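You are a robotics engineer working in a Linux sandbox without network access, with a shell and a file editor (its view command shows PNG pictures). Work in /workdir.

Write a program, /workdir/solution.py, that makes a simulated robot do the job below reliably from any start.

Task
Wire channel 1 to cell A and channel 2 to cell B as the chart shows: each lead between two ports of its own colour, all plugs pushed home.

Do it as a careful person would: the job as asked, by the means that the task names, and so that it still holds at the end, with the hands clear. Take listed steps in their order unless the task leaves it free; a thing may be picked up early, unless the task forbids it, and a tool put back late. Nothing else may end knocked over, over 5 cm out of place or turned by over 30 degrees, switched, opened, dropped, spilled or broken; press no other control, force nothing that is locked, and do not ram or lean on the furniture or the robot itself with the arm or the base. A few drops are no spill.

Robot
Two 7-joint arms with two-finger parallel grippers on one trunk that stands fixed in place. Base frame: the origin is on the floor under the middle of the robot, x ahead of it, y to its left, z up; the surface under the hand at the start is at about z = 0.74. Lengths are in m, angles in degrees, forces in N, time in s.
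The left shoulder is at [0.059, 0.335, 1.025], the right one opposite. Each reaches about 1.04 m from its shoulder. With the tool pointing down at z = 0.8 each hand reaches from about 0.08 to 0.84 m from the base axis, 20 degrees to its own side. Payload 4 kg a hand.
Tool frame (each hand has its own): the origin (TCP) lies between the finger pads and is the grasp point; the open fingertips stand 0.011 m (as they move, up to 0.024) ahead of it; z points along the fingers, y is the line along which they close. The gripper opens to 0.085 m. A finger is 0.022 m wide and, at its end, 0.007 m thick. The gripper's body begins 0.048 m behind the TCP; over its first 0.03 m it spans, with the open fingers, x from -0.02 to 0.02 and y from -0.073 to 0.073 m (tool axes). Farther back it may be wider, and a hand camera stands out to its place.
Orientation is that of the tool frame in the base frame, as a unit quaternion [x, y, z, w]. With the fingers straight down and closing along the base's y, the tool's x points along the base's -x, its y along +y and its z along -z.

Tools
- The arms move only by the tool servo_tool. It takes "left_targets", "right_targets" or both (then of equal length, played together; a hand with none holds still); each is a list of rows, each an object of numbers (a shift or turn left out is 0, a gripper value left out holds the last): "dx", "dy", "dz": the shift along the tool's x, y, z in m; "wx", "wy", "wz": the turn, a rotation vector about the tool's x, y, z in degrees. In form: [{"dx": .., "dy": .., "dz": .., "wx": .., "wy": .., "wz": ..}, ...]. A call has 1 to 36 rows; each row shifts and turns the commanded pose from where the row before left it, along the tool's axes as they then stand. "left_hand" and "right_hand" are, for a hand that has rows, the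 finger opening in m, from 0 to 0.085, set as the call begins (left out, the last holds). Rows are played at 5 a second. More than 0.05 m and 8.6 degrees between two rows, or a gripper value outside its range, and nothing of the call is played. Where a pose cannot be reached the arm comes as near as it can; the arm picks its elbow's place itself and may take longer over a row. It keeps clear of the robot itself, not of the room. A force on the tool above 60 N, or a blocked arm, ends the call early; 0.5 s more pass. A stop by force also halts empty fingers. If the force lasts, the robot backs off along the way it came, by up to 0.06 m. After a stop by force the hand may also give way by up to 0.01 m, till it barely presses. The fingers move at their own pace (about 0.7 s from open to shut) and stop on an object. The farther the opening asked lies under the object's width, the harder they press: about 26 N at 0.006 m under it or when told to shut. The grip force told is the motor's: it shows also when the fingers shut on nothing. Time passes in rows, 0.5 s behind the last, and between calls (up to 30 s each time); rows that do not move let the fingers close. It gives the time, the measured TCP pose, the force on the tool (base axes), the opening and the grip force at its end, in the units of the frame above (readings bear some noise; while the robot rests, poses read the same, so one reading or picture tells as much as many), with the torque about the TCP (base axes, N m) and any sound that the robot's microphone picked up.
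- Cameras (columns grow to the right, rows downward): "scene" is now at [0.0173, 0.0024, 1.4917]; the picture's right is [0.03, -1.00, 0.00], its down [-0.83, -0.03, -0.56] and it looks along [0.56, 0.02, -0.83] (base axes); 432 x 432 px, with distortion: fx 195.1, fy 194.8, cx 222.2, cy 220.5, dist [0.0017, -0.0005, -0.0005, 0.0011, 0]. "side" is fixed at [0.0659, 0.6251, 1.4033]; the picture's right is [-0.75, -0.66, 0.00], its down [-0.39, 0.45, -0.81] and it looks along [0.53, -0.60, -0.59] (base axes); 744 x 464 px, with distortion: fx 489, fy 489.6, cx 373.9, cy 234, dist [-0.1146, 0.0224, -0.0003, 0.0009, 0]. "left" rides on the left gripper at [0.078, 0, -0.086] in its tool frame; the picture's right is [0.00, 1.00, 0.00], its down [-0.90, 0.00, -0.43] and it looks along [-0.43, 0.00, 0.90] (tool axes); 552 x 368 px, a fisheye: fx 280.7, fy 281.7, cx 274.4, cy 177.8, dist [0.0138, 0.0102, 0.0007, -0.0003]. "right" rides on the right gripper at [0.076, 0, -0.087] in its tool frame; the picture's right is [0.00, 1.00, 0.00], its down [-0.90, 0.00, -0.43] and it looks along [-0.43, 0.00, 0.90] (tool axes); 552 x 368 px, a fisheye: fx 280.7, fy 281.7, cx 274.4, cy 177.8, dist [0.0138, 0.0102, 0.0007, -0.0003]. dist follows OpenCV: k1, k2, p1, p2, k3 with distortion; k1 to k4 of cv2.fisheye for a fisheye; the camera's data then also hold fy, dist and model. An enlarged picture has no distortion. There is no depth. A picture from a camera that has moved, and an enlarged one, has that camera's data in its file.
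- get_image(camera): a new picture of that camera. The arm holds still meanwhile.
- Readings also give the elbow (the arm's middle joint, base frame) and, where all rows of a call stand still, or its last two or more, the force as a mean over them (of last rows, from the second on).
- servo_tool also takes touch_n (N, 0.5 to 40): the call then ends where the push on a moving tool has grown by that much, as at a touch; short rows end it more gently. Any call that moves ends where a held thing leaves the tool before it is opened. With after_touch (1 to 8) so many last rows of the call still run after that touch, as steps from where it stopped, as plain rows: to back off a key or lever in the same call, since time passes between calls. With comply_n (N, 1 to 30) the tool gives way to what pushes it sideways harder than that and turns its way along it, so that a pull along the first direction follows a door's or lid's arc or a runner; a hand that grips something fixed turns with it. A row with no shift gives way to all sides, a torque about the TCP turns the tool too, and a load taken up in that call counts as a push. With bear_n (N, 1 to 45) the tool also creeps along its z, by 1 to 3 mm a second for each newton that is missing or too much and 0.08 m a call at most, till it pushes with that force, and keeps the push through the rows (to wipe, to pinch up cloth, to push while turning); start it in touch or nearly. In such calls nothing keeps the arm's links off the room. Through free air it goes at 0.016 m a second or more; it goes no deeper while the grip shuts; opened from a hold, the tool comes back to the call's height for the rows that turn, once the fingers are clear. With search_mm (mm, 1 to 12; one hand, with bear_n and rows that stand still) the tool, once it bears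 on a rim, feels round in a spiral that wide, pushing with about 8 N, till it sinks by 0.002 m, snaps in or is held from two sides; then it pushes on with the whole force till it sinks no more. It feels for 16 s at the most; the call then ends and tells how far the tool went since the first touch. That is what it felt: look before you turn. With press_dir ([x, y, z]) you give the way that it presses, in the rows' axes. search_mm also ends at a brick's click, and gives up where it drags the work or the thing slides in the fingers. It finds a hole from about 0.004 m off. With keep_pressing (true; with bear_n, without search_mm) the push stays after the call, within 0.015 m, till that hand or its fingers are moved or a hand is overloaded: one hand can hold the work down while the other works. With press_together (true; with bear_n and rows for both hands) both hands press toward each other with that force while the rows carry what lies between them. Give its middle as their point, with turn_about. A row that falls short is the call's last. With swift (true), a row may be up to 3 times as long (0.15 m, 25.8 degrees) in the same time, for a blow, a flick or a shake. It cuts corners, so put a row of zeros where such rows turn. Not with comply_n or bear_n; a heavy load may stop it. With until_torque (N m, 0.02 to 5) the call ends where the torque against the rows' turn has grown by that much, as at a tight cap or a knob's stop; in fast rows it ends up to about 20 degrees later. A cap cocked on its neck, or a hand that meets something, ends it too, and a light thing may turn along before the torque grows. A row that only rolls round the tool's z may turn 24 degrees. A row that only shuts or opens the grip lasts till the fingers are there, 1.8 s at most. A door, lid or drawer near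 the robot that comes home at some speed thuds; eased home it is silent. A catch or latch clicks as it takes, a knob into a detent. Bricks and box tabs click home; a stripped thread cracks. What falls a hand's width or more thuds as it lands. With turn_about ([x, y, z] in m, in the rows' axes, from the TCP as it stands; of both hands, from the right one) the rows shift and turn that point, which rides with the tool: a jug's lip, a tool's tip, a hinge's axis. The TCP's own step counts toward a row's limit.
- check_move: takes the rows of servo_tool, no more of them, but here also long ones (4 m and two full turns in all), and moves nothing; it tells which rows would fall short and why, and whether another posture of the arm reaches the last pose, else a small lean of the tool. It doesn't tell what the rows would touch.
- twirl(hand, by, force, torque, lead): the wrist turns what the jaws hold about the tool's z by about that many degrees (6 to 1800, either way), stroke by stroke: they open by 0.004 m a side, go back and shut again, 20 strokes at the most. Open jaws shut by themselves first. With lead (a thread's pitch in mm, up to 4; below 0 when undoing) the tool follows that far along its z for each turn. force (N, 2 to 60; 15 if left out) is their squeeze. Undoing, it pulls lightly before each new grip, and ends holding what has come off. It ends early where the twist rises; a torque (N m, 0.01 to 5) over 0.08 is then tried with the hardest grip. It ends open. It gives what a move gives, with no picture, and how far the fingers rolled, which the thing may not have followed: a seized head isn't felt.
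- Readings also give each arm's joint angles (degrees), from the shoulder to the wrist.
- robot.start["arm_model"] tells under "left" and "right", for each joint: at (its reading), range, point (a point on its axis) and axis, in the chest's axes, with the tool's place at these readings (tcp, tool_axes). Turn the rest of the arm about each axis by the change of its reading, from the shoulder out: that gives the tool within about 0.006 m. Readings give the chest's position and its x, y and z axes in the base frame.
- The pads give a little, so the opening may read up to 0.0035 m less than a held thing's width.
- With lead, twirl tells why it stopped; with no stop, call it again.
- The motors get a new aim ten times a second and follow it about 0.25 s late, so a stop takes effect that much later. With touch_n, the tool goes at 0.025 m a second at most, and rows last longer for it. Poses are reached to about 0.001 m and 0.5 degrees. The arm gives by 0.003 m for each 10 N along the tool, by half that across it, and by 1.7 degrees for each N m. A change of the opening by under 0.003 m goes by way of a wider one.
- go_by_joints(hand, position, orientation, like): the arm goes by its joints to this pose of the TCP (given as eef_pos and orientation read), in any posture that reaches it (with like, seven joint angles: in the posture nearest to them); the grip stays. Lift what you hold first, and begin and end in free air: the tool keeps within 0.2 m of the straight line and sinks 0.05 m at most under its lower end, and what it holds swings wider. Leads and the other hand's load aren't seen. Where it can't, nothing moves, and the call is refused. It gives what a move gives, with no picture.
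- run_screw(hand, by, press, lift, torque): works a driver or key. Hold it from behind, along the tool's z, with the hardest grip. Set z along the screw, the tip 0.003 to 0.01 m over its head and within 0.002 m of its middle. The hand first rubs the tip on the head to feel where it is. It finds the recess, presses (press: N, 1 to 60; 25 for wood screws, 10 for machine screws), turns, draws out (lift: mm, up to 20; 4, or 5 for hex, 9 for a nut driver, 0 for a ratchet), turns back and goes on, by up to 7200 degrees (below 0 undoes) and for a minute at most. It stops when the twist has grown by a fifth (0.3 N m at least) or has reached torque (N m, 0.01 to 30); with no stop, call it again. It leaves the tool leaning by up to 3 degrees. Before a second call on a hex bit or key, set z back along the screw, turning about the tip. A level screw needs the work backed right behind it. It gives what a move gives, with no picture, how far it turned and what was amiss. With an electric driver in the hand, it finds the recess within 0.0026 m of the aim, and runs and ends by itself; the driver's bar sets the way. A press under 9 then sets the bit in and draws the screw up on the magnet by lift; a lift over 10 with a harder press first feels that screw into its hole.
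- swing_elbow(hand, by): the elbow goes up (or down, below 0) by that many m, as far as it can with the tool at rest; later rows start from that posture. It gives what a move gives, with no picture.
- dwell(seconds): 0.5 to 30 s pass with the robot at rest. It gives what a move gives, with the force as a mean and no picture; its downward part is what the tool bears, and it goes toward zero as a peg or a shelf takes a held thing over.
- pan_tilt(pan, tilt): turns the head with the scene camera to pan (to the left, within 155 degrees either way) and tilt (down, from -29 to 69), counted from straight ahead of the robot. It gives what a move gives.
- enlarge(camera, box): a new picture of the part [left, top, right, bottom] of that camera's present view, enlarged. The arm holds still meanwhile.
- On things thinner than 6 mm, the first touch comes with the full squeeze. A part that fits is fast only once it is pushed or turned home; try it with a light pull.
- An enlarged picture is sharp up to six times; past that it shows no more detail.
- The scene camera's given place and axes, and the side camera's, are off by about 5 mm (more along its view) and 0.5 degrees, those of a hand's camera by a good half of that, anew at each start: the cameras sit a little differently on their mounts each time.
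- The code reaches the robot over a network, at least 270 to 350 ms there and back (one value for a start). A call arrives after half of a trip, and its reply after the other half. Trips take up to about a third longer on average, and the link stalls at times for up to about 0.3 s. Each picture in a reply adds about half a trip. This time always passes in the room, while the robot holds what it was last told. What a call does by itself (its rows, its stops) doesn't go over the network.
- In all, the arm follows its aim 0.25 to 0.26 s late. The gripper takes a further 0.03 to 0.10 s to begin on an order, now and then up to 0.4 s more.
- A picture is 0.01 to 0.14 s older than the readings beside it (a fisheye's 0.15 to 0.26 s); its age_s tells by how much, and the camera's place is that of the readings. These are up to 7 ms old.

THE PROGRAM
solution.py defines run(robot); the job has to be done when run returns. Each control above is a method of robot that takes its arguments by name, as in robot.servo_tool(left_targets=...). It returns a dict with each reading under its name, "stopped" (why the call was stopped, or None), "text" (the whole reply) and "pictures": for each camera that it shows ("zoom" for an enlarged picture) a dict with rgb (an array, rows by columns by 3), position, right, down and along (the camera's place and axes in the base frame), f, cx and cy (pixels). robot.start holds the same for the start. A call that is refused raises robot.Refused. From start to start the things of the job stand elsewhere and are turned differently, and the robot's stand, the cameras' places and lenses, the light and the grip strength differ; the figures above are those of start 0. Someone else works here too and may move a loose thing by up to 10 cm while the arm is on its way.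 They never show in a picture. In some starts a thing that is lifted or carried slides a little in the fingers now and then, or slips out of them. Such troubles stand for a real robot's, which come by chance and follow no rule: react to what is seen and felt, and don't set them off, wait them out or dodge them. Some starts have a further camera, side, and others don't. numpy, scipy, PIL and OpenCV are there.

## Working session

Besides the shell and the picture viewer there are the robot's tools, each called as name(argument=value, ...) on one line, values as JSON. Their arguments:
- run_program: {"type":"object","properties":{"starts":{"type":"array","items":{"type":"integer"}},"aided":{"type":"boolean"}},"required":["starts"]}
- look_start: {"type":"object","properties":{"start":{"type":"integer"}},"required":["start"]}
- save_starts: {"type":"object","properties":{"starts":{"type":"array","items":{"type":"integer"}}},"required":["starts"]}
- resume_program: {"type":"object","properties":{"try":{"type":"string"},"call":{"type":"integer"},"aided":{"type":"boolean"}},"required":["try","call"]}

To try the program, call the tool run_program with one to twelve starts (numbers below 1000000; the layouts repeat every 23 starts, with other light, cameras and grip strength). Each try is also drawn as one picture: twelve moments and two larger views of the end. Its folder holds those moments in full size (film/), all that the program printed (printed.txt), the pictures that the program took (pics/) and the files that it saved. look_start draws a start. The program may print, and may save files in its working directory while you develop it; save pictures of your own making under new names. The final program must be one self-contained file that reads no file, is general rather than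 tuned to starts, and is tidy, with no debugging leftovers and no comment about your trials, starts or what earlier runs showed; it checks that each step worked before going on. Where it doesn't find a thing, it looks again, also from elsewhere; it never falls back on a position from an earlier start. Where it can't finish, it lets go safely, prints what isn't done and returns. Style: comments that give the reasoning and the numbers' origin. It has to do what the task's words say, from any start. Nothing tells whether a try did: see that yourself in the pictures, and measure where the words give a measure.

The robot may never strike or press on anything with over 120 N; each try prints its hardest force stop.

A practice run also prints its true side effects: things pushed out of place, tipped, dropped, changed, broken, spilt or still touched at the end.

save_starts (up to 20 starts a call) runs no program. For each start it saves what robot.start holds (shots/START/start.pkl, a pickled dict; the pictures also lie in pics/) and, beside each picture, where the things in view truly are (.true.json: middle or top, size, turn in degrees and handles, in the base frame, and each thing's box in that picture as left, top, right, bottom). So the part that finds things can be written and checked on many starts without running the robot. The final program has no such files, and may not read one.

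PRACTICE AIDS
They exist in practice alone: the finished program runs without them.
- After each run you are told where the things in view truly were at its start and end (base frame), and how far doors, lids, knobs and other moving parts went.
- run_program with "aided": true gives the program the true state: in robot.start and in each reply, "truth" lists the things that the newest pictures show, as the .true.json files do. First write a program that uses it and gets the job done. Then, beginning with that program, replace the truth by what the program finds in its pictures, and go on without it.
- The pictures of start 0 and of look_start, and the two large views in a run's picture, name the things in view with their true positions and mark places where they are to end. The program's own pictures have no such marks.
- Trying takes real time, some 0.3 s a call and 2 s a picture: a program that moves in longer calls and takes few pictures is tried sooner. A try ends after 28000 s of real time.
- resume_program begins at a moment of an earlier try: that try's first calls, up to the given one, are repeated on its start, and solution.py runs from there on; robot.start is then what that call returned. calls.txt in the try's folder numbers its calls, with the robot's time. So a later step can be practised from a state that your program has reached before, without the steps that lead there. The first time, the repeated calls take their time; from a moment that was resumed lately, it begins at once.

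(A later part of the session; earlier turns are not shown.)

```bash
cd /workdir/dev && cat p3_scene.py
```

```text
# --------------------------------------------------------------------------------------- plugs

@dataclass(eq=False)
class Plug:
    """`place` is the middle of the body; the axes' x runs along the pin; `cable` starts at the sleeve."""
    colour: str
    place: np.ndarray
    axes: np.ndarray
    misfit: float = 0.0
    port: Port = None
    cable: np.ndarray = None
    partner: "Plug" = None

    @property
    def yaw(self):
        return yaw_of(self.axes[:, 0])

    @property
    def pitch(self):
        """Above 0 with the pin pointing down."""
        return float(-np.degrees(np.arcsin(self.axes[2, 0])))

    def along(self, distance):
        return self.place + np.multiply.outer(distance, self.axes[:, 0])

    def gap(self, port):
        """How far the body's front is from a port's face."""
        return (port.place - self.along(BODY_LENGTH / 2)) @ port.inward

    def overlaps(self, other):
        """Whether the bodies' middle lines come closer than two thirds of a body's width."""
        line = np.linspace(-0.012, 0.012, 7)
        return np.linalg.norm(self.along(line)[:, None] - other.along(line), axis=2).min() < 0.008

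    def join(self, other, cable):
        self.partner, self.cable, other.partner, other.cable = other, cable, self, cable[::-1]


def plug_axes(yaw, pitch=0.0):
    return rot("z", yaw) @ rot("y", pitch)


def plug_at(port, gap=0.0):
    return Plug(port.colour, port.place - (BODY_LENGTH / 2 + gap) * port.inward, plug_axes(yaw_of(port.inward)))


# The parts of a plug, each the convex hull of some balls: (centres, radii).
EDGE_RADIUS = 0.0018
BODY = (np.array(list(itertools.product((-1, 1), repeat=3)))
        * (np.array([BODY_LENGTH, PLUG_WIDTH, PLUG_WIDTH]) / 2 - EDGE_RADIUS), np.full(8, EDGE_RADIUS))
SLEEVE = (np.array([[-BODY_LENGTH / 2, 0, 0], [0.001 - TAIL_BEHIND, 0, 0]]), np.array([0.0036, 0.0024]))
STUB = (np.array([[-TAIL_BEHIND, 0, 0], [-TAIL_BEHIND - 0.012, 0, 0]]), np.full(2, CABLE_RADIUS))
PIN = (np.array([[BODY_LENGTH / 2, 0, 0], [TIP_AHEAD - 0.002, 0, 0]]), np.full(2, 0.002))
PLASTIC = (BODY, SLEEVE, STUB)
COMPASS = np.array([heading(angle)[:2] for angle in range(0, 360, 30)])
# A port's ring and the plug's mirror image in the glossy face, as a part of the plug that is home.
RING = (np.array([[BODY_LENGTH / 2 + depth, *(RING_RADIUS * way)] for depth in (0, 0.04) for way in COMPASS]),
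        np.zeros(2 * len(COMPASS)))
# A cable is kept as points this far apart; each plug stands for its half of them.
CABLE_STEP = 0.005
HALF_CABLE = int(CABLE_LENGTH / 2 / CABLE_STEP) + 2
# Misfits: a plug in plain view stays under the first, a thing that is no plug is over the second.
CLEAN, DOUBTFUL = 0.15, 0.5


def outside(view, pixels, plug, parts):
    """How far pixels (columns of x, y, 1) lie outside the outline of some parts; below 0 inside it."""
    gaps = []
    for centres, radii in parts:
        centres = plug.place + centres @ plug.axes.T
        spots = view.project(centres)
        corners = spots[cv2.convexHull(np.float32(spots), returnPoints=False).ravel()]
        edges = unit(corners[np.arange(len(corners)) - 1] - corners + 1e-9)[:, ::-1] * [1, -1]
        normals = np.concatenate([edges, -edges, COMPASS])
        reach = (normals @ spots.T + radii * view.scale(centres)).max(axis=1)
        gaps.append((np.float32(np.column_stack([normals, -reach])) @ pixels).max(axis=0))
    return np.min(gaps, axis=0)


class Outline:
    """The pixels round a plug in one view, for comparing with the outline that a pose gives."""

    MARGIN = 0.005

    def __init__(self, view, plug, known=()):
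        """`known` lists other things of the plug's colour, as (plug, parts)."""
        self.view = view
        scale = view.scale(plug.place)
        spots = view.project(plug.along(np.array([-TAIL_BEHIND, TIP_AHEAD])))
        # About 0.8 mm between samples is as fine as the fit needs, whatever the picture's scale.
        self.stride = max(1, int(round(0.0008 * scale)))
        reach = (self.MARGIN + PLUG_WIDTH) * scale
        low = np.maximum(spots.min(axis=0) - reach, 0).astype(int)
        high = np.minimum(spots.max(axis=0) + reach, view.value.shape[::-1]).astype(int)
        pixels = np.mgrid[low[0]:high[0]:self.stride, low[1]:high[1]:self.stride, 1:2].reshape(3, -1)
        pixels = pixels[:, outside(view, pixels, plug, (BODY, SLEEVE, PIN)) < self.MARGIN * scale]
        self.pixels, at = np.ascontiguousarray(pixels, np.float32), (pixels[1], pixels[0])
        self.own = view.cover[plug.colour][at]
        self.others = sum(view.cover[colour][at] for colour in COLOURS if colour != plug.colour)
        self.bench = np.clip((view.value[at] - 0.6) / 0.2, 0, 1) * (1 - self.own - self.others)
        self.known = np.minimum(sum(self.inside(*thing) for thing in known), self.own)
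        self.body_area = BODY_LENGTH * PLUG_WIDTH * (scale / self.stride) ** 2
        # Next to a yellow plug its brass pin may or may not pass for plastic.
        self.pin_doubt = float(plug.colour == "yellow")

    def inside(self, plug, parts):
        return np.clip(0.5 - outside(self.view, self.pixels, plug, parts) / (2.0 * self.stride), 0, 1)

    def misses(self, plug):
        plastic = self.inside(plug, PLASTIC)
        pin = np.minimum(self.inside(plug, [PIN]), 1 - plastic)
        expected = np.maximum(plastic + pin * self.own * self.pin_doubt, self.known)
        # Another colour may be a cable lying across the plug, so it says nothing either way.
        return np.concatenate([(expected - self.own) * (1 - self.others), pin * self.bench])


def fit_plug(views, guess, shifts, turns=(0, 0, 0), known=()):
    """Moves `guess` until its outline matches the views.

    `shifts` are the vectors along which it may plausibly move, `turns` the degrees by which it may
    turn about its own x, y, z. The result's misfit is the mismatched area as a share of the body's.
    """
    outlines = [Outline(view, guess, known) for view in views]
    ways = np.array([[*shift, 0, 0, 0] for shift in shifts]
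                    + [[0, 0, 0, *turn] for turn in np.diag(turns) if turn.any()])

    def posed(x):
        change = x @ ways
        turn = Rotation.from_rotvec(change[3:], degrees=True).as_matrix()
        return Plug(guess.colour, guess.place + change[:3], guess.axes @ turn)

    def misses(x):
        plug = posed(x)
        return np.concatenate([outline.misses(plug) for outline in outlines] + [x])

    def slopes(x):
        here = misses(x)
        return np.column_stack([(misses(x + step) - here) / 0.02 for step in 0.02 * np.eye(len(x))])

    fit = least_squares(misses, np.zeros(len(ways)), slopes, max_nfev=10, ftol=0.02)
    plug = posed(fit.x)
    plug.misfit = float(np.sum(fit.fun[:-len(ways)] ** 2) / sum(outline.body_area for outline in outlines))
    return plug


def best_fit(fits):
    """The first clean one of some fits, else the best."""
    tried = []
    for fit in fits:
        if fit.misfit < CLEAN:
            return fit
        tried.append(fit)
    return min(tried, key=lambda fit: fit.misfit)


def plug_pattern(yaw, grain):
    """A plug seen from above on a map whose rows run back and whose columns run to the right.

    Its product with a colour's map is 1 on a clean plug and under 0.4 on cables.
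    """
    reach = int(0.045 / grain)
    back, right = np.mgrid[-reach:reach + 1, -reach:reach + 1] * grain
    cos, sin = heading(yaw)[:2]
    along, across = -back * cos - right * sin, np.abs(back * sin - right * cos)
    lengthwise = np.abs(along) < BODY_LENGTH / 2
    zones = ((0.9, lengthwise & (across < PLUG_WIDTH / 2)),
             (0.1, (along < -BODY_LENGTH / 2) & (along > -0.042) & (across < CABLE_RADIUS)),
             (-0.3, lengthwise & (np.abs(across - 0.009) < 0.002)),
             (-0.2, (np.abs(np.abs(along) - 0.021) < 0.004) & (np.abs(across - 0.006) < 0.002)))
    return np.float32(sum(weight * zone / zone.sum() for weight, zone in zones))


# --------------------------------------------------------------------------------------- scene

class Scene:
    """What lies in front of the boxes: coloured voxels, the plugs, and the cables that join them."""

    # The maps have three cells to a cable's thickness, and reach 17 cm beyond the outer ports.
    GRAIN = 0.00125
    DEPTH, HALF_WIDTH = 0.38, 0.45
    # The layers start under the bench, so that the middle of a lying cable's smear is its height.
    LAYERS = np.arange(TABLE_Z - 0.009, TABLE_Z + 0.075, 0.003)
    # A way along a cable that costs this much has crossed 10 cm of bare bench.
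    LOST = 30

    def __init__(self, row, views, ports, joined):
        """`joined` tells for the ports of leads that were seen finished where their other end is."""
        self.row, self.views = row, views
        self.carve()
        self.plugs = [plug for port in ports if (plug := self.plug_in(port))]
        seated = {plug.port: plug for plug in self.plugs}
        self.joined = {seated[port]: seated[other] for port, other in joined.items()
                       if port in seated and other in seated}
        for colour in COLOURS:
            self.find_loose(colour)
            self.pair(colour)
        self.strays = np.concatenate([self.unexplained(colour) for colour in COLOURS])

    def cell(self, points):
        """(row, column) on the maps."""
        return np.stack([self.row.before(points), self.HALF_WIDTH - self.row.left(points)], -1) / self.GRAIN

    def point(self, line, column, z):
        return self.row.at(line * self.GRAIN, self.HALF_WIDTH - column * self.GRAIN, z)

    def read(self, image, points):
        cells = np.clip(np.rint(self.cell(points)).astype(int), 0, np.array(image.shape) - 1)
        return image[cells[..., 0], cells[..., 1]]

    def blank(self, image, points, radius):
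        """Clears a line through some points from a map."""
        corners = np.int32(np.rint(self.cell(points))[:, ::-1])
        cv2.polylines(image, [corners], False, 0, int(2 * radius / self.GRAIN))

    def blank_plug(self, image, plug, radius):
        self.blank(image, plug.along(np.array([-0.018, 0.018])), radius)

    def coloured(self, colour):
        return [plug for plug in self.plugs if plug.colour == colour]

    def seated(self):
        return [plug for plug in self.plugs if plug.port]

    def carve(self):
        """Keeps the voxels that two views see in one colour and no view sees as bare."""
        size = (int(2 * self.HALF_WIDTH / self.GRAIN), int(self.DEPTH / self.GRAIN))
        right, back = self.GRAIN * heading(self.row.yaw - 90), -self.GRAIN * heading(self.row.yaw)
        evidence = []
        for view in self.views:
            covers = [view.cover[colour] for colour in COLOURS]
            bare = np.clip(1 - sum(covers), 0, 1)
            # From 4.5 degrees under the camera's axis on, dark things may be its own fingers.
            fingers = np.s_[int(view.centre[1] + 0.08 * view.focal):]
            bare[fingers] *= view.value[fingers] > 0.6
            # With 20 votes a view, the sum over twelve views still fits in a byte.
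            evidence.append(np.uint8(np.dstack(covers + [bare]) * 20))
        support = []
        for z in self.LAYERS:
            votes = np.array(cv2.split(sum(view.rectify(image, self.point(0, 0, z), right, back, size)
                                           for view, image in zip(self.views, evidence))))
            most = votes[:3].max(axis=0)
            support.append(most * ((votes[:3] == most) & (most > 30) & (votes[3] < 5 + most // 4)))
        # Above and below a real thing there are ghosts, which fewer views agree on.
        most = np.max(support, axis=0)
        voxels = support > np.uint8(0.8 * most)
        # The rings on the faces are not things on the bench.
        voxels[:, :, :int(0.004 / self.GRAIN)] = False
        counts = voxels.sum(axis=0, dtype=np.uint8)
        heights = sum(z * layer for z, layer in zip(np.float32(self.LAYERS), voxels)) / np.maximum(counts, 1)
        # A patch that holds a 36 mm square is a label or the like, and no lead.
        square = np.ones((int(0.036 / self.GRAIN),) * 2, np.uint8)
        for count in counts:
            count[cv2.dilate(cv2.erode(count, square), square, iterations=2) > 0] = 0
        self.maps = dict(zip(COLOURS, np.float32(counts > 0)))
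        self.agreement = dict(zip(COLOURS, np.minimum(most / np.float32(60), 1)))
        self.heights = dict(zip(COLOURS, np.maximum(heights, TABLE_Z + CABLE_RADIUS)))

    def views_of(self, place):
        """The three views that look most nearly straight down on a place."""
        views = [view for view in self.views if view.shows(place, 20)]
        return sorted(views, key=lambda view: np.linalg.norm((view.origin - place)[:2]))[:3]

    def plug_in(self, port):
        """The plug whose pin is in a port, or None."""
        home = plug_at(port)
        body = home.along(np.linspace(-0.024, 0.004, 15))
        if np.mean(self.read(self.heights[port.colour], body) > PORT_Z - 0.018) < 0.4:
            return None
        views = self.views_of(home.place)
        plug = best_fit(fit_plug(views, plug_at(port, gap), 0.004 * np.eye(3), known=[(home, [RING])])
                        for gap in (0.0, 0.01))
        off = plug.axes.T @ (plug.place - home.place)
        if plug.misfit > DOUBTFUL or np.abs(off[1:]).max() > 0.005 or plug.gap(port) > PIN_LENGTH - 0.003:
            return None
        plug.port = port
        return plug

    def find_loose(self, colour):
        own = self.maps[colour].copy()
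        seated = self.coloured(colour)
        for plug in seated:
            self.blank_plug(own, plug, 0.008)
        # A cable of another colour may cover part of a plug: count it as half.
        image = np.maximum(own, 0.5 * np.max([self.maps[other] for other in COLOURS if other != colour], axis=0))
        yaws = np.arange(0, 360, 10)
        patterns = np.array([plug_pattern(yaw, self.GRAIN) for yaw in yaws])
        # A plug's body fills a square of seven cells, a cable less than half of it.
        cells = np.argwhere(cv2.blur(own, (7, 7)) > 0.62)
        windows = np.lib.stride_tricks.sliding_window_view(np.pad(image, patterns.shape[1] // 2), patterns.shape[1:])
        scores = np.concatenate([np.tensordot(windows[part[:, 0], part[:, 1]], patterns, axes=([1, 2], [1, 2]))
                                 for part in np.array_split(cells, 1 + len(cells) // 1000)])
        wanted = max(4 - len(seated), 0)
        found = []
        for _ in range(wanted + 5):
            if not scores.size or scores.max() < 0.45 or sum(plug.misfit < CLEAN for plug in found) == wanted:
                break
            index, turn = np.unravel_index(scores.argmax(), scores.shape)
            line, column = cells[index]
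            z = np.median(self.heights[colour][max(line - 2, 0):line + 3, max(column - 2, 0):column + 3])
            guess = Plug(colour, self.point(line, column, max(z, LYING_Z)), plug_axes(self.row.yaw + yaws[turn]))
            plug = self.fit_any_way(guess, seated + found)
            # Two plugs cannot share their space: such fits are rivals for one plug, and the better stays.
            rivals = [other for other in found if plug.overlaps(other)]
            rest = [other for other in found if other not in rivals]
            if rivals:
                plug = self.fit_any_way(guess, seated + rest)
            if (plug.misfit < min([2 * DOUBTFUL] + [rival.misfit for rival in rivals])
                    and not any(map(plug.overlaps, seated + rest))):
                found = rest + [plug]
            untried = np.ones(own.shape, np.float32)
            self.blank_plug(untried, plug, 0.007)
            self.blank_plug(untried, guess, 0.004)
            scores[untried[cells[:, 0], cells[:, 1]] == 0] = 0
        # Plugs that lie side by side spoil each other's fit until both are known.
        for index, plug in enumerate(found):
            if plug.misfit > CLEAN and any(np.linalg.norm(plug.place - other.place) < 0.03
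                                           for other in found[index + 1:]):
                found[index] = self.fit_any_way(plug, seated + found[:index] + found[index + 1:])
        found = sorted((plug for plug in found if plug.misfit < DOUBTFUL), key=lambda plug: plug.misfit)
        self.plugs += found[:wanted]

    def fit_any_way(self, guess, others):
        """The map hardly tells a plug's front from its back, or its pitch; the views do."""
        views = self.views_of(guess.place)
        if len(views) < 2:
            return Plug(guess.colour, guess.place, guess.axes, misfit=np.inf)
        known = [(other, PLASTIC) for other in others if np.linalg.norm(other.place - guess.place) < 0.06]

        def fit_both_ways(pitch):
            fits = [fit_plug(views, Plug(guess.colour, guess.place, plug_axes(guess.yaw + turn, pitch)),
                             np.diag([0.005, 0.005, 0.008]), (15, 10, 10), known) for turn in (0, 180)]
            return min(fits, key=lambda fit: fit.misfit)

        # Only a plug that is off the bench can be steep.
        plug = best_fit(map(fit_both_ways, (0, 35, -35) if guess.place[2] > LYING_Z + 0.005 else (0,)))
        # The bench tells the height of a plug that lies flat better than the pictures do.
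        if plug.place[2] < LYING_Z + 0.001 and abs(plug.pitch) < 4:
            plug.place[2], plug.axes = LYING_Z, plug_axes(plug.yaw)
        return plug

    def pair(self, colour):
        """Joins the plugs of one colour two and two, by the cables that run between them."""
        plugs = self.coloured(colour)
        own = self.maps[colour].copy()
        for plug in plugs:
            self.blank_plug(own, plug, 0.006)
        gap = cv2.distanceTransform(np.uint8(own == 0), cv2.DIST_L2, 3) * self.GRAIN
        covered = np.max(list(self.maps.values()), axis=0) > 0
        # Cost of a step: none on the cable's middle, a little where something else may hide it.
        cost = 0.2 * (1 - cv2.blur(own * self.agreement[colour], (3, 3))) + np.minimum(gap / 0.003, 1.5)
        cost = np.minimum(cost, np.where(covered, 0.5, 9))
        # Near the robot a loop may leave the pictures or hang over the bench's edge.
        unseen = np.s_[int(BENCH_DEPTH / self.GRAIN):]
        cost[unseen] = np.minimum(cost[unseen], 0.4)
        routes = {}
        for plug in plugs:
            # Two leads hooked through each other look like a crossing, so a finished one keeps its ends.
            others = [self.joined[plug]] if plug in self.joined else [
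                other for other in plugs if other is not plug and other not in self.joined]
            routes.update({(plug, other): route for other, route in self.follow(plug, others, cost).items()})
        best = (0.0, ())
        for order in itertools.permutations(plugs):
            pairs = [pair for pair in zip(order[::2], order[1::2]) if routes.get(pair, (np.inf,))[0] < self.LOST]
            best = max(best, (sum(self.LOST - routes[pair][0] for pair in pairs), pairs), key=lambda choice: choice[0])
        for first, second in best[1]:
            first.join(second, self.raised(colour, routes[first, second][1]))

        rest = sorted((plug for plug in plugs if not plug.partner),
                      key=lambda plug: (plug in self.joined, self.row.left(plug.place)))
        for plug in rest:
            route_cost, route = routes[plug, None]
            plug.cable = self.raised(colour, route)
            # A plug that is hidden still lies at the end of its cable.
            if (len(self.coloured(colour)) < 4 and plug not in self.joined and route_cost < self.LOST
                    and 0 < self.row.before(route[-1]) < BENCH_DEPTH):
                axes = plug_axes(yaw_of(route[-1] - route[-4]))
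                self.plugs.append(Plug(colour, route[-1] + TAIL_BEHIND * axes[:, 0], axes, misfit=np.inf))
                plug.join(self.plugs[-1], plug.cable)
        # Where a cable could not be followed all the way, neighbours belong together.
        if len(plugs) == 4:
            for first, second in zip(rest[::2], rest[1::2]):
                first.partner, second.partner = second, first

    def raised(self, colour, cable):
        """Gives the points of a cable their heights."""
        seen = self.read(self.maps[colour], cable) > 0
        if seen.any():
            # Where cables cross, ghost voxels give single wrong heights.
            heights = median_filter(self.read(self.heights[colour], cable[seen]), 7, mode="nearest")
            cable[:, 2] = np.interp(np.arange(len(cable)), np.flatnonzero(seen), heights)
        return cable

    def follow(self, plug, others, cost):
        """Beam search along the cable. Gives (cost, points on the way) for each plug that it
        reaches, and under None for the best way of a cable's length, wherever that ends."""
        step = CABLE_STEP
        turns = np.radians([0, -5, 5, -11, 11, -20, 20, -32, 32, -50, 50])
        paths = plug.along(np.array([[-TAIL_BEHIND]]))
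        angles, costs = np.radians([plug.yaw + 180]), np.zeros(1)
        routes = {}
        for count in range(1, int(1.12 * CABLE_LENGTH / step)):
            parents = np.repeat(np.arange(len(paths)), len(turns))
            angles = np.add.outer(angles, turns).ravel()
            ways = np.column_stack([np.cos(angles), np.sin(angles), 0 * angles])
            ends = paths[parents, -1] + step * ways
            # Cables bend gently, so at a crossing the straight way on is the cheap one.
            costs = np.add.outer(costs, 2.5 * turns ** 2).ravel() + self.read(cost, ends)
            order = np.argsort(costs)
            states = np.column_stack([ends[order, :2] / 0.002, angles[order] / 0.12]).round() @ [1e8, 1e4, 1]
            keep = order[np.sort(np.unique(states, return_index=True)[1])[:300]]
            paths = np.concatenate([paths[parents[keep]], ends[keep, None]], axis=1)
            angles, costs, ways = angles[keep], costs[keep], ways[keep]
            if count == int(0.96 * CABLE_LENGTH / step):
                routes[None] = (costs[0], paths[0].copy())
            for other in others * (count * step > 0.7 * CABLE_LENGTH):
                miss = np.linalg.norm((paths[:, -1] - other.along(-TAIL_BEHIND))[:, :2], axis=1)
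                # Seen from above a cable that rises to a port is up to a tenth shorter.
                total = costs + (max(abs(count * step / CABLE_LENGTH - 0.98) - 0.05, 0) / 0.03) ** 2
                total = np.where((miss < step) & (ways @ heading(other.yaw) > 0.6), total, np.inf)
                if total.min() < routes.get(other, (np.inf,))[0]:
                    routes[other] = (total.min(), paths[total.argmin()].copy())
        return routes

    def unexplained(self, colour):
        """Points of coloured patches that belong to no known plug or cable."""
        own = self.maps[colour].copy()
        own[:int(0.012 / self.GRAIN)] = 0
        for plug in self.coloured(colour):
            self.blank_plug(own, plug, 0.015)
            self.blank(own, plug.cable[:HALF_CABLE], 0.007)
        _, labels, stats, _ = cv2.connectedComponentsWithStats(np.uint8(own))
        # Ghost voxels make specks of up to 30 cells.
        cells = np.argwhere((own > 0) & (stats[labels, cv2.CC_STAT_AREA] > 30))
        cells = cells[(cells % 2 == 0).all(axis=1)]
        return np.array([self.point(*cell, self.heights[colour][tuple(cell)]) for cell in cells]).reshape(-1, 3)


def survey_views(rig, row, shift):
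    """Three views with each hand, set in a triangle so that cables of any direction get a height.

    `shift` moves the cameras back and to the left, for a second look from elsewhere.
    """
    stands = [(0.22, 0.11), (0.12, 0.0), (0.22, -0.11)]
    if sum(row.left(rig.pose(hand)[0]) for hand in HANDS) < 0:
        stands.reverse()
    views = []
    for before, left in np.add(stands, shift):
        z = TABLE_Z + 0.36
        # The ports come just above the fingertips, which leaves the rest of the picture to the bench.
        tilt = max(np.degrees(np.arctan2(before, z - PORT_Z)) - CAMERA_LEAN - 3, -3)
        axes = rot("z", row.yaw) @ rot("x", -100 * left) @ tool_axes(0, tilt)
        rig.move({hand: [camera_pose(row.at(before, 0.18 * SIDE[hand] + left, z), axes)] for hand in HANDS},
                 grip=WIDE_OPEN, rest=2)
        views += [rig.look(hand, WIDE_BOX) for hand in HANDS]
    return views


def survey(rig, row, ports, joined, shift):
    """The scene; if plugs are missing from it, with more views from other places."""
    views = survey_views(rig, row, (0, 0))
    scene = Scene(row, views, ports, joined)
    if sum(plug.misfit < DOUBTFUL for plug in scene.plugs) < len(ports):
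        scene = Scene(row, views + survey_views(rig, row, shift), ports, joined)
    return scene
```

```bash
cd /workdir/dev && cat p5_hand.py p4_grasp.py
```

```text
# ------------------------------------------------------------------------------------ handling

class Setback(Exception):
    """One try at a plug did not work; the bench has to be surveyed again."""


@dataclass
class Task:
    """Take a plug, then push it into `port` or lay it on `spot`. A seated plug is only pushed."""
    cost: float
    grasp: Grasp
    port: Port = None
    spot: Plug = None
    back: float = 0.0


# From this far up the fingertips are above the seated plugs and their cables.
HOVER = 0.07
CARRY_Z = PORT_Z + 0.035
# Gaps between pin and face: one at which the plug does not hide the ring, one to aim from.
LOOK_GAP, AIM_GAP = 0.022, 0.005
# In the hand's own camera a level plug seems to point down a little, give or take 2 degrees.
PITCH_BIAS, PITCH_DOUBT = 2.5, 5
# A port holds its plug with about 8 N, so a move ends at less if it snags a cable.
SNAG_FORCE, PUSH_FORCE = 5, 20


def tool_pose(held, plug):
    """The tool pose that brings a held plug (given in the tool frame) to the pose of `plug`."""
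    axes = plug.axes @ held.axes.T
    return plug.place - axes @ held.place, axes


def in_tool(plug, pose):
    place, axes = pose
    return Plug(plug.colour, axes.T @ (plug.place - place), axes.T @ plug.axes)


def squared(held):
    """The closed fingers centre a plug between them and turn it flat to their pads."""
    pin, across = unit(held.axes[:, 0] * [1, 0, 1]), np.sign(held.axes[1, 1]) * np.array([0, 1, 0])
    return Plug(held.colour, held.place * [1, 0, 1], np.column_stack([pin, across, np.cross(pin, across)]))


def trouble_in_grip(view, plug):
    """What a close picture of a held plug shows to be wrong, if anything."""
    outline = Outline(view, plug)
    front_half = np.maximum(BODY[0], [0, -1, -1]), BODY[1]
    body, front, pin, sleeve = (outline.inside(plug, [part]) for part in (BODY, front_half, PIN, SLEEVE))

    def share(pixels, zone):
        return pixels @ zone / max(zone.sum(), 1)

    if share(outline.own, body) < 0.25:
        return "the fingers hold something else than the plug"
    # A cable that only passes before the fingers hides no more than the plug's rear.
    if share(outline.others, front * (1 - pin)) > 0.07:
        return "another cable runs between the fingers"
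    # Brass cannot be told from yellow plastic, but it can from red and green.
    if plug.colour != "yellow" and share(outline.own, pin * (1 - body)) - share(outline.own, sleeve * (1 - body)) > 0.5:
        return "the plug lies the other way round"
    return None


class Hand:
    """One hand at work, and the pose in its tool frame of the plug that it holds."""

    def __init__(self, rig, name, row):
        self.rig, self.name, self.row = rig, name, row
        self.other = HANDS[name == "left"]
        self.held = None
        self.way_out = []
        self.snagged = False
        self.times_caught = 0

    def pose(self):
        return self.rig.pose(self.name)

    def move(self, *waypoints, **options):
        return self.rig.move({self.name: list(waypoints)}, **options)

    def move_gently(self, *waypoints, force=SNAG_FORCE):
        done = self.move(*waypoints, step=0.01, touch_n=force)
        # A sideways pull on the stopped hand comes from a taut cable.
        self.snagged |= not done and np.linalg.norm(self.rig.force(self.name)[:2]) > 2
        print("  stop", self.rig.force(self.name), self.rig.reading["stopped"][:90]) if not done else None  #DEBUG
        return done

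    def hold(self, plug):
        self.held = squared(in_tool(plug, self.pose()))

    def plug(self):
        place, axes = self.pose()
        return Plug(self.held.colour, place + axes @ self.held.place, axes @ self.held.axes)

    def pose_for(self, place, axes):
        return tool_pose(self.held, Plug(self.held.colour, place, axes))

    def pose_before(self, port, gap):
        return tool_pose(self.held, plug_at(port, PIN_LENGTH + gap))

    def check_grip(self, trouble, least=0.009, most=0.0138):
        """The pads give a little, so the 12 mm body may read up to 3 mm less."""
        if not least < self.rig.opening(self.name) < most:
            self.held = None
            raise Setback(trouble)

    def can_reach(self, task):
        grasp = task.grasp
        held = in_tool(grasp.plug, grasp.pose(grasp.path[-1]))
        goals = [task.spot] if task.spot else [plug_at(task.port, gap) for gap in (PIN_LENGTH + LOOK_GAP, -0.005)]
        waypoints = [grasp.pose(grasp.path[0], HOVER), grasp.pose(grasp.path[0]), grasp.pose(grasp.path[-1])]
        waypoints += [tool_pose(held, goal) for goal in goals]
        paths = {self.name: waypoints, self.other: [self.row.rest_pose(self.other)] * len(waypoints)}
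        rows = {hand + "_targets": rows_along(self.rig.pose(hand), path, [2] * len(path))
                for hand, path in paths.items()}
        try:
            return "fall short" not in self.rig.robot.check_move(**rows)["text"]
        except self.rig.robot.Refused:
            return False

    def perform(self, task):
        """Gives whether a plug was heard to snap home."""
        self.snagged = False
        self.take(task.grasp)
        if task.spot:
            self.shift(task.grasp.plug, task.spot)
            return False
        if task.grasp.plug.port:
            return self.push(task.port)
        self.check_held()
        self.carry(task)
        return self.insert(task.port)

    def take(self, grasp):
        rig, entry, other = self.rig, grasp.path[0], self.other
        place, axes = grasp.pose(entry, HOVER)
        # Both hands first move level, so that the one that leaves is gone before this one sinks.
        above = place + max(TABLE_Z + 0.2 - place[2], 0.03) * UP
        rig.move({self.name: [(above, axes), (place, axes)], other: [self.row.rest_pose(other)] * 2},
                 grip=grasp.opening)
        # From here down the fingers may meet things, so the last 52 mm go straight and by touch.
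        self.move(grasp.pose(entry, 0.052), step=0.01)
        rig.settle(self.name, grasp.pose(entry, 0.052), 0.001)
        self.move(grasp.pose(entry), step=0.005, touch_n=4)
        if self.pose()[0][2] - grasp.pose(entry)[0][2] > 0.005:
            raise Setback("the fingers met something on the way down")
        self.way_out = [grasp.pose(tips) for tips in grasp.path[-2::-1]]
        if self.way_out:
            self.move(*[grasp.pose(tips) for tips in grasp.path[1:]], step=0.005, touch_n=SNAG_FORCE)
            if np.linalg.norm(self.pose()[0] - grasp.pose(grasp.path[-1])[0]) > 0.005:
                raise Setback("the fingers met something on the way in")
        rig.grip(self.name, 0.0)
        print("  grip", ((self.pose()[0] - grasp.pose(grasp.path[-1])[0]) * 1000).round(1), rig.opening(self.name))  #DEBUG
        if grasp.stalk:
            # The cable is 3.6 mm thick, its sleeve up to 7 mm.
            self.check_grip("the fingers did not close on the cable", 0.001, 0.009)
        elif grasp.plug.port:
            # To push or pull a seated plug, a cable beside it may be pinched along.
            self.check_grip("the fingers did not close on the plug", most=0.017)
        else:
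            self.check_grip("the fingers did not close on the plug alone")
        self.hold(Plug(grasp.plug.colour, grasp.plug.place, plug_axes(grasp.plug.yaw, grasp.plug.pitch)))

    def check_held(self):
        """The plug still lies at its height, so one picture tells how far along it the fingers are."""
        guess, view = self.plug(), self.rig.look(self.name, GRIP_BOX)
        seen = fit_plug([view], guess, [0.004 * guess.axes[:, 0], 0.002 * guess.axes[:, 1]])
        print("  ref", (guess.axes.T @ (seen.place - guess.place) * 1000).round(1), round(seen.misfit, 2))  #DEBUG
        if trouble := trouble_in_grip(view, seen):
            self.held = None
            raise Setback(trouble)
        self.hold(seen)

    def sight(self, view, port):
        """The held plug as a view shows it. Its distance from the camera cannot be seen and is kept."""
        guess = self.plug()
        across = np.cross(unit(guess.place - view.origin), guess.axes[:, 1])
        # The port's ring has the plug's colour; touching its outline, it would pass for more plug.
        return fit_plug([view], guess, [0.005 * across, 0.002 * guess.axes[:, 1]], (0, 8, 0), [(plug_at(port), [RING])])

    def shift(self, plug, spot):
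        self.way_out = []
        start = self.plug()
        if plug.port:
            self.move_gently(tool_pose(self.held, plug_at(plug.port, PIN_LENGTH + 0.01)), force=PUSH_FORCE)
        # Raised by its own thickness, the plug passes over what else lies on the bench.
        elif not self.move_gently(self.pose_for(start.place + PLUG_WIDTH * UP, start.axes)):
            raise Setback("the lead is caught")
        self.move_gently(self.pose_for(spot.place + PLUG_WIDTH * UP, spot.axes))
        self.move(self.pose_for(spot.place + 0.001 * UP, spot.axes), step=0.004, touch_n=3)
        self.held = None

    def carry(self, task):
        """Leaves by the way the fingers came in, and brings the plug before its port."""
        plug, port, path = self.plug(), task.port, task.grasp.path
        places = [plug.place + tips - path[-1] for tips in path[-2::-1]]
        low = (places or [plug.place + 0.003 * UP])[-1] - task.back * heading(plug.yaw)
        # While it turns, the pin keeps 2 cm from the faces.
        high = low + max(CARRY_Z - low[2], 0.02) * UP - max(TIP_AHEAD + 0.02 - self.row.before(low), 0) * port.inward
        place, axes = self.pose_before(port, LOOK_GAP)
        self.way_out = []
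        # A lead that is hooked through others has to bend them. At worst that draws a plug out again.
        self.snagged |= self.times_caught > 0
        done = self.move_gently(*[self.pose_for(spot, plug.axes) for spot in places + [low, high]],
                                (place + (CARRY_Z - PORT_Z) * UP, axes), (place, axes),
                                force=SNAG_FORCE + 3 * min(self.times_caught, 3))
        self.times_caught = 0 if done else self.times_caught + 1
        self.check_grip("the plug slipped out on the way")
        if not done:
            raise Setback("the lead is caught")

    def push(self, port, **search):
        """Pushes the held plug toward its port. Gives whether it was heard to snap home."""
        inward = self.pose()[1].T @ port.inward
        self.rig.servo({self.name: [self.rig.STILL] * (2 if search else 6)},
                       bear_n=PUSH_FORCE, press_dir=inward.tolist(), **search)
        reading = self.rig.reading
        print("  in", ((self.plug().along(TIP_AHEAD) - port.place) * 1000).round(1), reading.get(f"the {self.name} tool went since the first touch"), reading.get("heard"), self.rig.force(self.name), reading["t"])  #DEBUG
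        plug, snapped = self.plug(), "snap" in str(reading.get("heard"))
        # The pin's tip is known to about 3 mm, so at this depth it is in its hole.
        if snapped or plug.gap(port) < PIN_LENGTH - 0.008:
            self.held = None
        return snapped

    def insert(self, port):
        # The aim is good to about 2 mm, so a 4 mm spiral does as a rule; a second, wider one follows.
        for search in (4, 7):
            # The plug may have slid or tipped in the fingers.
            view = self.rig.look(self.name, GRIP_BOX)
            guess, seen = self.plug(), self.sight(view, port)
            if trouble := trouble_in_grip(view, seen):
                raise Setback(trouble)
            pitch = seen.pitch - PITCH_BIAS
            print("  held", (guess.axes.T @ (seen.place - guess.place) * 1000).round(1), "pitch", round(pitch, 1), PITCH_BIAS, round(seen.misfit, 2))  #DEBUG
            tipped = abs(pitch - guess.pitch) > PITCH_DOUBT
            self.hold(Plug(seen.colour, seen.place, plug_axes(seen.yaw, pitch if tipped else guess.pitch)))
            place, axes = self.pose_before(port, -PIN_LENGTH)
            if room_from_boxes(self.row, place + FINGER_AHEAD * axes[:, 2], axes) < -0.001:
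                raise Setback("held like this the plug cannot be pushed home")
            aim, held = self.pose_before(port, AIM_GAP), self.held
            self.move(aim, step=0.01)
            self.rig.settle(self.name, aim, 0.0007)
            if self.push(port, search_mm=search):
                return True
            place, axes = self.pose()
            gap = Plug(held.colour, place + axes @ held.place, axes @ held.axes).gap(port)
            if not self.held:
                return self.push_again(port, gap)
            self.check_grip("the plug slipped out at the port")
            # The pin is on the face, which tells how far it really is from the camera.
            plug = self.plug()
            ray = plug.place - place - axes @ CAMERA_IN_TOOL
            farther = ray * np.clip(gap - PIN_LENGTH, -0.008, 0.008) / (ray @ port.inward)
            self.hold(Plug(plug.colour, plug.place + farther, plug.axes))
            self.move(self.pose_before(port, LOOK_GAP), step=0.01, rest=2)
        raise Setback("the pin did not find its hole")

    def push_again(self, port, gap):
        """A plug that went in askew jams. Let go, it lines up with the hole and can be gripped anew."""
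        plug = plug_at(port, max(gap, 0))
        self.rig.grip(self.name, 0.02)
        axes = plug.axes @ tool_axes(0, TILTS[0])
        tips = tips_round(plug.along(GRIP_AT - 0.003), PLUG_WIDTH, axes)
        self.move((tips - FINGER_AHEAD * axes[:, 2], axes), step=0.005, touch_n=8)
        self.rig.grip(self.name, 0.0)
        self.check_grip("the plug fell out of its port")
        self.hold(plug)
        return self.push(port)

    def put_down(self):
        """Lowers the plug to the bench, back from the ports so that it is not under a seated one."""
        plug = self.plug()
        high = plug.place - max(0.08 - self.row.before(plug.place), 0) * heading(self.row.yaw)
        self.move(self.pose_for(high, plug_axes(plug.yaw)), step=0.005, touch_n=10)
        place, axes = self.pose()
        self.move((place + (LYING_Z + 0.002 - self.plug().place[2]) * UP, axes), step=0.005, touch_n=3)

    def let_go(self):
        """Frees the hand and takes it up out of the cables."""
        if self.held:
            self.put_down()
        self.held = None
        # Opened by only 9 mm, the fingers leave the neighbouring plugs alone.
        self.rig.grip(self.name, min(self.rig.opening(self.name) + 0.009, WIDE_OPEN))
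        if self.way_out:
            self.move_gently(*self.way_out)
        self.way_out = []
        for force in (SNAG_FORCE, SNAG_FORCE, 2 * SNAG_FORCE, 4 * SNAG_FORCE):
            place, axes = self.pose()
            clear = place + max(TABLE_Z + 0.13 - place[2], 0.02) * axes[:, 2] / min(axes[2, 2], -0.7)
            if self.move_gently((clear, axes), force=force):
                break
            # A cable has caught in the fingers' links: sinking toward its pull slackens it.
            pull = unit(self.rig.force(self.name) * [1, 1, 0] + 1e-6)
            self.move((place + 0.02 * UP + 0.02 * pull, axes), step=0.01, touch_n=SNAG_FORCE)
        place, axes = self.pose()
        self.move((place + max(TABLE_Z + 0.2 - place[2], 0.01) * UP, axes), step=0.025, rest=0)


# -------------------------------------------------------------------------------------- grasps

# All choices are weighed in one unit of cost: a millimetre of missing clearance round the fingers.
# The extra round that it takes to lay a plug elsewhere counts as 8 of them.
SHIFT_COST = 8

# The hand's outline, by distance behind the fingertips: half its width along the tool's x, and
# how far it stands out beyond the finger opening along y.
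HULL_DEPTHS = (0.0, 0.010, 0.020, 0.036, 0.040, 0.070, 0.098, 0.102, 0.20)
HULL_X = (0.011, 0.011, 0.011, 0.011, 0.020, 0.020, 0.020, 0.040, 0.045)
HULL_Y = (0.007, 0.007, 0.013, 0.018, 0.022, 0.042, 0.055, 0.055, 0.055)
# Leant by 18 degrees the hand clears the boxes' top edge by 1 cm with the plug pushed home. The
# other tilts serve near the robot, where the elbow is at its limit, and under seated plugs.
TILTS = (18, 10, 28)
# The fingers' middle along the plug: 3 mm behind the body's middle keeps them 7 mm off the face.
GRIP_AT = -0.003
WORK_OPEN = 0.026


def hand_outline(opening):
    """Points on the edges of the hand and its camera, from the fingertips, in the tool's axes."""
    depths = np.arange(0, 0.2, 0.008)
    half_x, half_y = np.interp(depths, HULL_DEPTHS, HULL_X), np.interp(depths, HULL_DEPTHS, HULL_Y) + opening / 2
    edges = [np.column_stack([x * half_x, y * half_y, -depths]) for x in (-1, 1) for y in (-1, 1)]
    camera = CAMERA_IN_TOOL - FINGER_AHEAD * UP + 0.025 * np.array(list(itertools.product((-1, 1), repeat=3)))
    return np.concatenate(edges + [camera])


HAND_OUTLINE = hand_outline(WORK_OPEN)


def room_from_boxes(row, tips, axes):
    """Clearance between the hand and the boxes; the cells' caps stand 12 mm behind the faces."""
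    points = tips + HAND_OUTLINE @ axes.T
    before = row.before(points)
    return np.minimum(np.maximum(before, points[:, 2] - BOX_TOP_Z),
                      np.maximum(before + 0.012, points[:, 2] - CELL_TOP_Z)).min()


def room_from(balls, tips, axes, opening, whole=False):
    """Clearance between balls (rows of x, y, z, radius) and a hand that has come along its z.

    Unless `whole`, only the fingertips' way counts: the fingers' slanted backs brush cables aside.
    """
    x, y, z = ((balls[:, :3] - tips) @ axes).T
    half_x, beyond = (np.interp(-z * whole, HULL_DEPTHS, sizes) for sizes in (HULL_X, HULL_Y))
    # The descent is by touch, so under the fingertips 2 mm less room will do.
    gaps = np.max([np.abs(x) - half_x, np.abs(y) - opening / 2 - beyond, z + 0.002], axis=0) - balls[:, 3]
    return gaps.min(initial=1.0)


def balls_of(plug):
    along = np.arange(-TAIL_BEHIND, TIP_AHEAD, 0.004)
    radii = np.where(np.abs(along) < BODY_LENGTH / 2 - 0.002, PLUG_WIDTH / 2, np.where(along > 0, 0.002, 0.0035))
    return np.column_stack([plug.along(along), radii])


def cable_balls(points, radius=CABLE_RADIUS):
    return np.column_stack([points, np.full(len(points), radius)])


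def shortage(room):
    """One unit of cost for each millimetre under the 3 that the survey may be off, three under 0."""
    return (max(0.003 - room, 0) + 2 * max(-room, 0)) / 0.001


class Surroundings:
    """The things near a plug, as balls: soft ones, and seated plugs, which do not yield.

    The leads in `finished` are taken as they will lie once they are plugged in, and the plug
    `gone` as taken away.
    """

    def __init__(self, scene, plug, finished=(), gone=None):
        def near(parts):
            balls = np.concatenate([np.zeros((0, 4))] + parts)
            return balls[np.linalg.norm(balls[:, :3] - plug.place, axis=1) < 0.17]

        absent = [plug, gone] + [end for lead in finished for end in lead.plugs]
        others = [other for other in scene.plugs if other not in absent]
        # The first 10 cm of the plug's own cable pass between the fingers.
        cables = [plug.cable[20:HALF_CABLE], scene.strays] + [other.cable[:HALF_CABLE] for other in others]
        self.row, self.finished = scene.row, finished
        self.soft = near([cable_balls(points) for points in cables] + [lead.arch for lead in finished]
                         + [balls_of(other) for other in others if not other.port])
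        # A plug that is yet to be seated gets 6 mm more room, as loose ones may shift meanwhile.
        self.hard = near([balls_of(other) for other in others if other.port]
                         + [balls_of(plug_at(port)) + [0, 0, 0, 0.006] for lead in finished for port in lead.ports])

    def hard_room(self, tips, axes, opening):
        return min(room_from(self.hard, tips, axes, opening, whole=True), room_from_boxes(self.row, tips, axes) - 0.002)

    def low_room(self, tips, axes, opening):
        """Cables more than 18 mm above the fingertips can be pushed aside and do not count here."""
        return room_from(self.soft[self.soft[:, 2] < tips[2] + 0.018], tips, axes, opening)

    def hindrance(self, plug):
        """About what it would cost to grasp a plug that lay so."""
        hand = plug.along(GRIP_AT) - 0.002 * UP, plug_axes(plug.yaw) @ tool_axes(0, TILTS[0]), WORK_OPEN
        return (min(2 * shortage(self.hard_room(*hand)), 18) + min(shortage(self.low_room(*hand)), 12)
                + min(shortage(room_from(self.soft, *hand)), 3))


@dataclass
class Grasp:
    """A way to take hold of `plug`. The fingertips come down on `path[0]` and then follow the path.

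    A grasp on the cable has a `stalk`, the length of cable between the fingers and the plug.
    """
    plug: Plug
    axes: np.ndarray
    opening: float
    path: list
    cost: float
    stalk: float = 0.0

    def pose(self, tips, raised=0.0):
        return tips - (FINGER_AHEAD + raised) * self.axes[:, 2], self.axes


# A cable that got between the fingers would be dragged along. So where one hangs in the way, the
# fingers come down this far to the side and push it off as they move in.
ASIDES = (0.0, -0.012, 0.012, -0.02, 0.02, -0.028, 0.028, -0.037, 0.037)


def best_way_in(grasps, around, tried):
    """Of some grasps, the one with the cheapest way in. `tried` lists where the fingers have been."""
    best = None
    for cost, grasp, aside in sorted(((grasp.cost + (2 + abs(aside) / 0.02) * (aside != 0), grasp, aside)
                                      for grasp in grasps for aside in ASIDES), key=lambda way: way[0]):
        if best and cost >= best.cost:
            break
        path, hand = grasp.path, (grasp.axes, grasp.opening)
        if aside:
            # Going sideways, the fingertips pass 2.5 mm over the plug.
            over = path[0] + (PLUG_WIDTH + 0.0015) * UP
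            path = [over + aside * grasp.axes[:, 1], over, path[0]]
            cost += shortage(around.low_room(path[-1], *hand))
        cost += shortage(room_from(around.soft, path[0], *hand))
        cost += sum(3 * (np.linalg.norm(path[0] - place) < 0.007) + 2 * (np.linalg.norm(path[-1] - place) < 0.018)
                    for place in tried)
        if not best or cost < best.cost:
            cost += 2 * max(shortage(around.hard_room(tips, *hand)) for tips in path)
        if not best or cost < best.cost:
            best = replace(grasp, path=path, cost=cost)
    return best


def tips_round(middle, thickness, axes):
    """The fingertips' lowest corner goes to 1 mm above a thing's underside, and above the bench."""
    corner = FINGER_WIDTH / 2 * abs(axes[2, 0])
    return np.append(middle[:2], max(middle[2] - thickness / 2, TABLE_Z) + 0.001 + corner)


def body_grasp(plug, around, tried, tilt, turn=0):
    """The best grasp on the body at a tilt. With a `turn` of 180 the hand faces the plug's tail."""
    axes = plug_axes(plug.yaw, plug.pitch) @ tool_axes(turn, tilt)
    # Raised by 3 mm, the fingers stay above cables that lie beside the plug.
    grasps = [Grasp(plug, axes, opening, [tips_round(plug.along(along), PLUG_WIDTH, axes) + raised * UP],
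                    abs(along - GRIP_AT) / 0.006 + raised / 0.002 + (WORK_OPEN - opening) / 0.006
                    + abs(tilt - TILTS[0]) / 16)
              for along in (GRIP_AT, 0.0, -0.008, -0.013) for raised in (0.0, 0.003)
              for opening in (WORK_OPEN, 0.020, 0.017)]
    return best_way_in(grasps, around, tried)


def cable_grasp(plug, around, tried, tilt):
    """The best grasp on the cable behind a plug. Once it is pulled, the plug trails straight ahead."""
    grasps = []
    for index in range(1, 17):
        stalk = index * CABLE_STEP
        # Where it is hidden a cable may seem high, but it cannot rise steeply from its plug.
        point = np.minimum(plug.cable[index], [np.inf, np.inf, plug.along(-TAIL_BEHIND)[2] + 0.2 * stalk])
        level = plug_axes(yaw_of(plug.cable[index - 1] - plug.cable[index + 1]))
        trailing = Plug(plug.colour, point + (TAIL_BEHIND + stalk) * level[:, 0] + 0.003 * UP, level)
        axes = level @ tool_axes(0, tilt)
        # A cable's height is seen to about 3 mm, so the fingers reach that much lower.
        grasps += [Grasp(trailing, axes, opening, [tips_round(point, 0.012, axes) - 0.001 * UP],
                         2 + stalk / 0.015 + (0.018 - opening) / 0.004, stalk) for opening in (0.018, 0.011)]
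    return best_way_in(grasps, around, tried)


def best_spot(grasp, around, partner, port):
    """Where to lay a grasped plug so that it is easier to take later, as (cost, spot)."""
    plug, row = grasp.plug, around.row
    now = wrap(plug.yaw - row.yaw)
    side = np.sign(row.left(plug.place) - row.left(partner.place)) if partner and not partner.port else 0
    spots = []
    # From 75 mm before the faces on, a plug's pin is clear of the seated plugs, which are 40 mm long.
    for before, aside, yaw in itertools.product(np.arange(0.075, 0.23, 0.015), np.arange(-0.07, 0.071, 0.01),
                                                (-25, 0, 25)):
        turn = np.clip(yaw - now, -90, 90)
        spot = Plug(plug.colour, row.at(before, row.left(plug.place) + aside, LYING_Z), plug_axes(plug.yaw + turn))
        way = (spot.place - plug.place) * [1, 1, 0]
        # A shorter move would change nothing, and a long stalk cannot push.
        if np.linalg.norm(way) > 0.02 and grasp.stalk * (way @ plug.axes[:, 0]) < 0.0005:
            # A loose partner follows along; brought too near it or past it, the lead would twist.
            crowding = max(0.03 - side * (row.left(spot.place) - row.left(partner.place)), 0) / 0.004 if side else 0
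            detour = abs(row.left(spot.place) - row.left(port.place)) - abs(row.left(plug.place) - row.left(port.place))
            spots.append((np.linalg.norm(way) / 0.022 + detour / 0.05 + abs(turn) / 90 + abs(now + turn) / 25
                          + crowding, spot))
    best = (np.inf, None)
    for cost, spot in sorted(spots, key=lambda option: option[0]):
        if cost >= best[0]:
            break
        turned = spot.axes @ plug.axes.T
        tips, hand = spot.place + turned @ (grasp.path[-1] - plug.place), (turned @ grasp.axes, PLUG_WIDTH)
        cost += around.hindrance(spot) + shortage(around.hard_room(tips, *hand))
        cost += max([0] + [lead.hooking_cost(spot, port) for lead in around.finished])
        cost += sum(min(shortage(room_from(around.soft, place, *hand)), 1.5)
                    for place in (tips, (tips + grasp.path[-1]) / 2))
        best = min(best, (cost, spot), key=lambda option: option[0])
    return best


def way_back(grasp, around):
    """How far a plug has to be drawn back, before it is lifted, from under what is above its pin."""
    plug, back = grasp.plug, 0.0
    place = plug.place + grasp.path[0] - grasp.path[-1]
    for balls, most in ((around.soft, 0.03), (around.hard, 0.06)):
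        x, y, z = ((balls[:, :3] - place) @ plug_axes(plug.yaw)).T
        above = (np.abs(y) < 0.012) & (z > 0.002) & (x > -0.01)
        back = max(back, min(TIP_AHEAD + 0.007 - x[above].min(initial=1.0), most))
    return back
```

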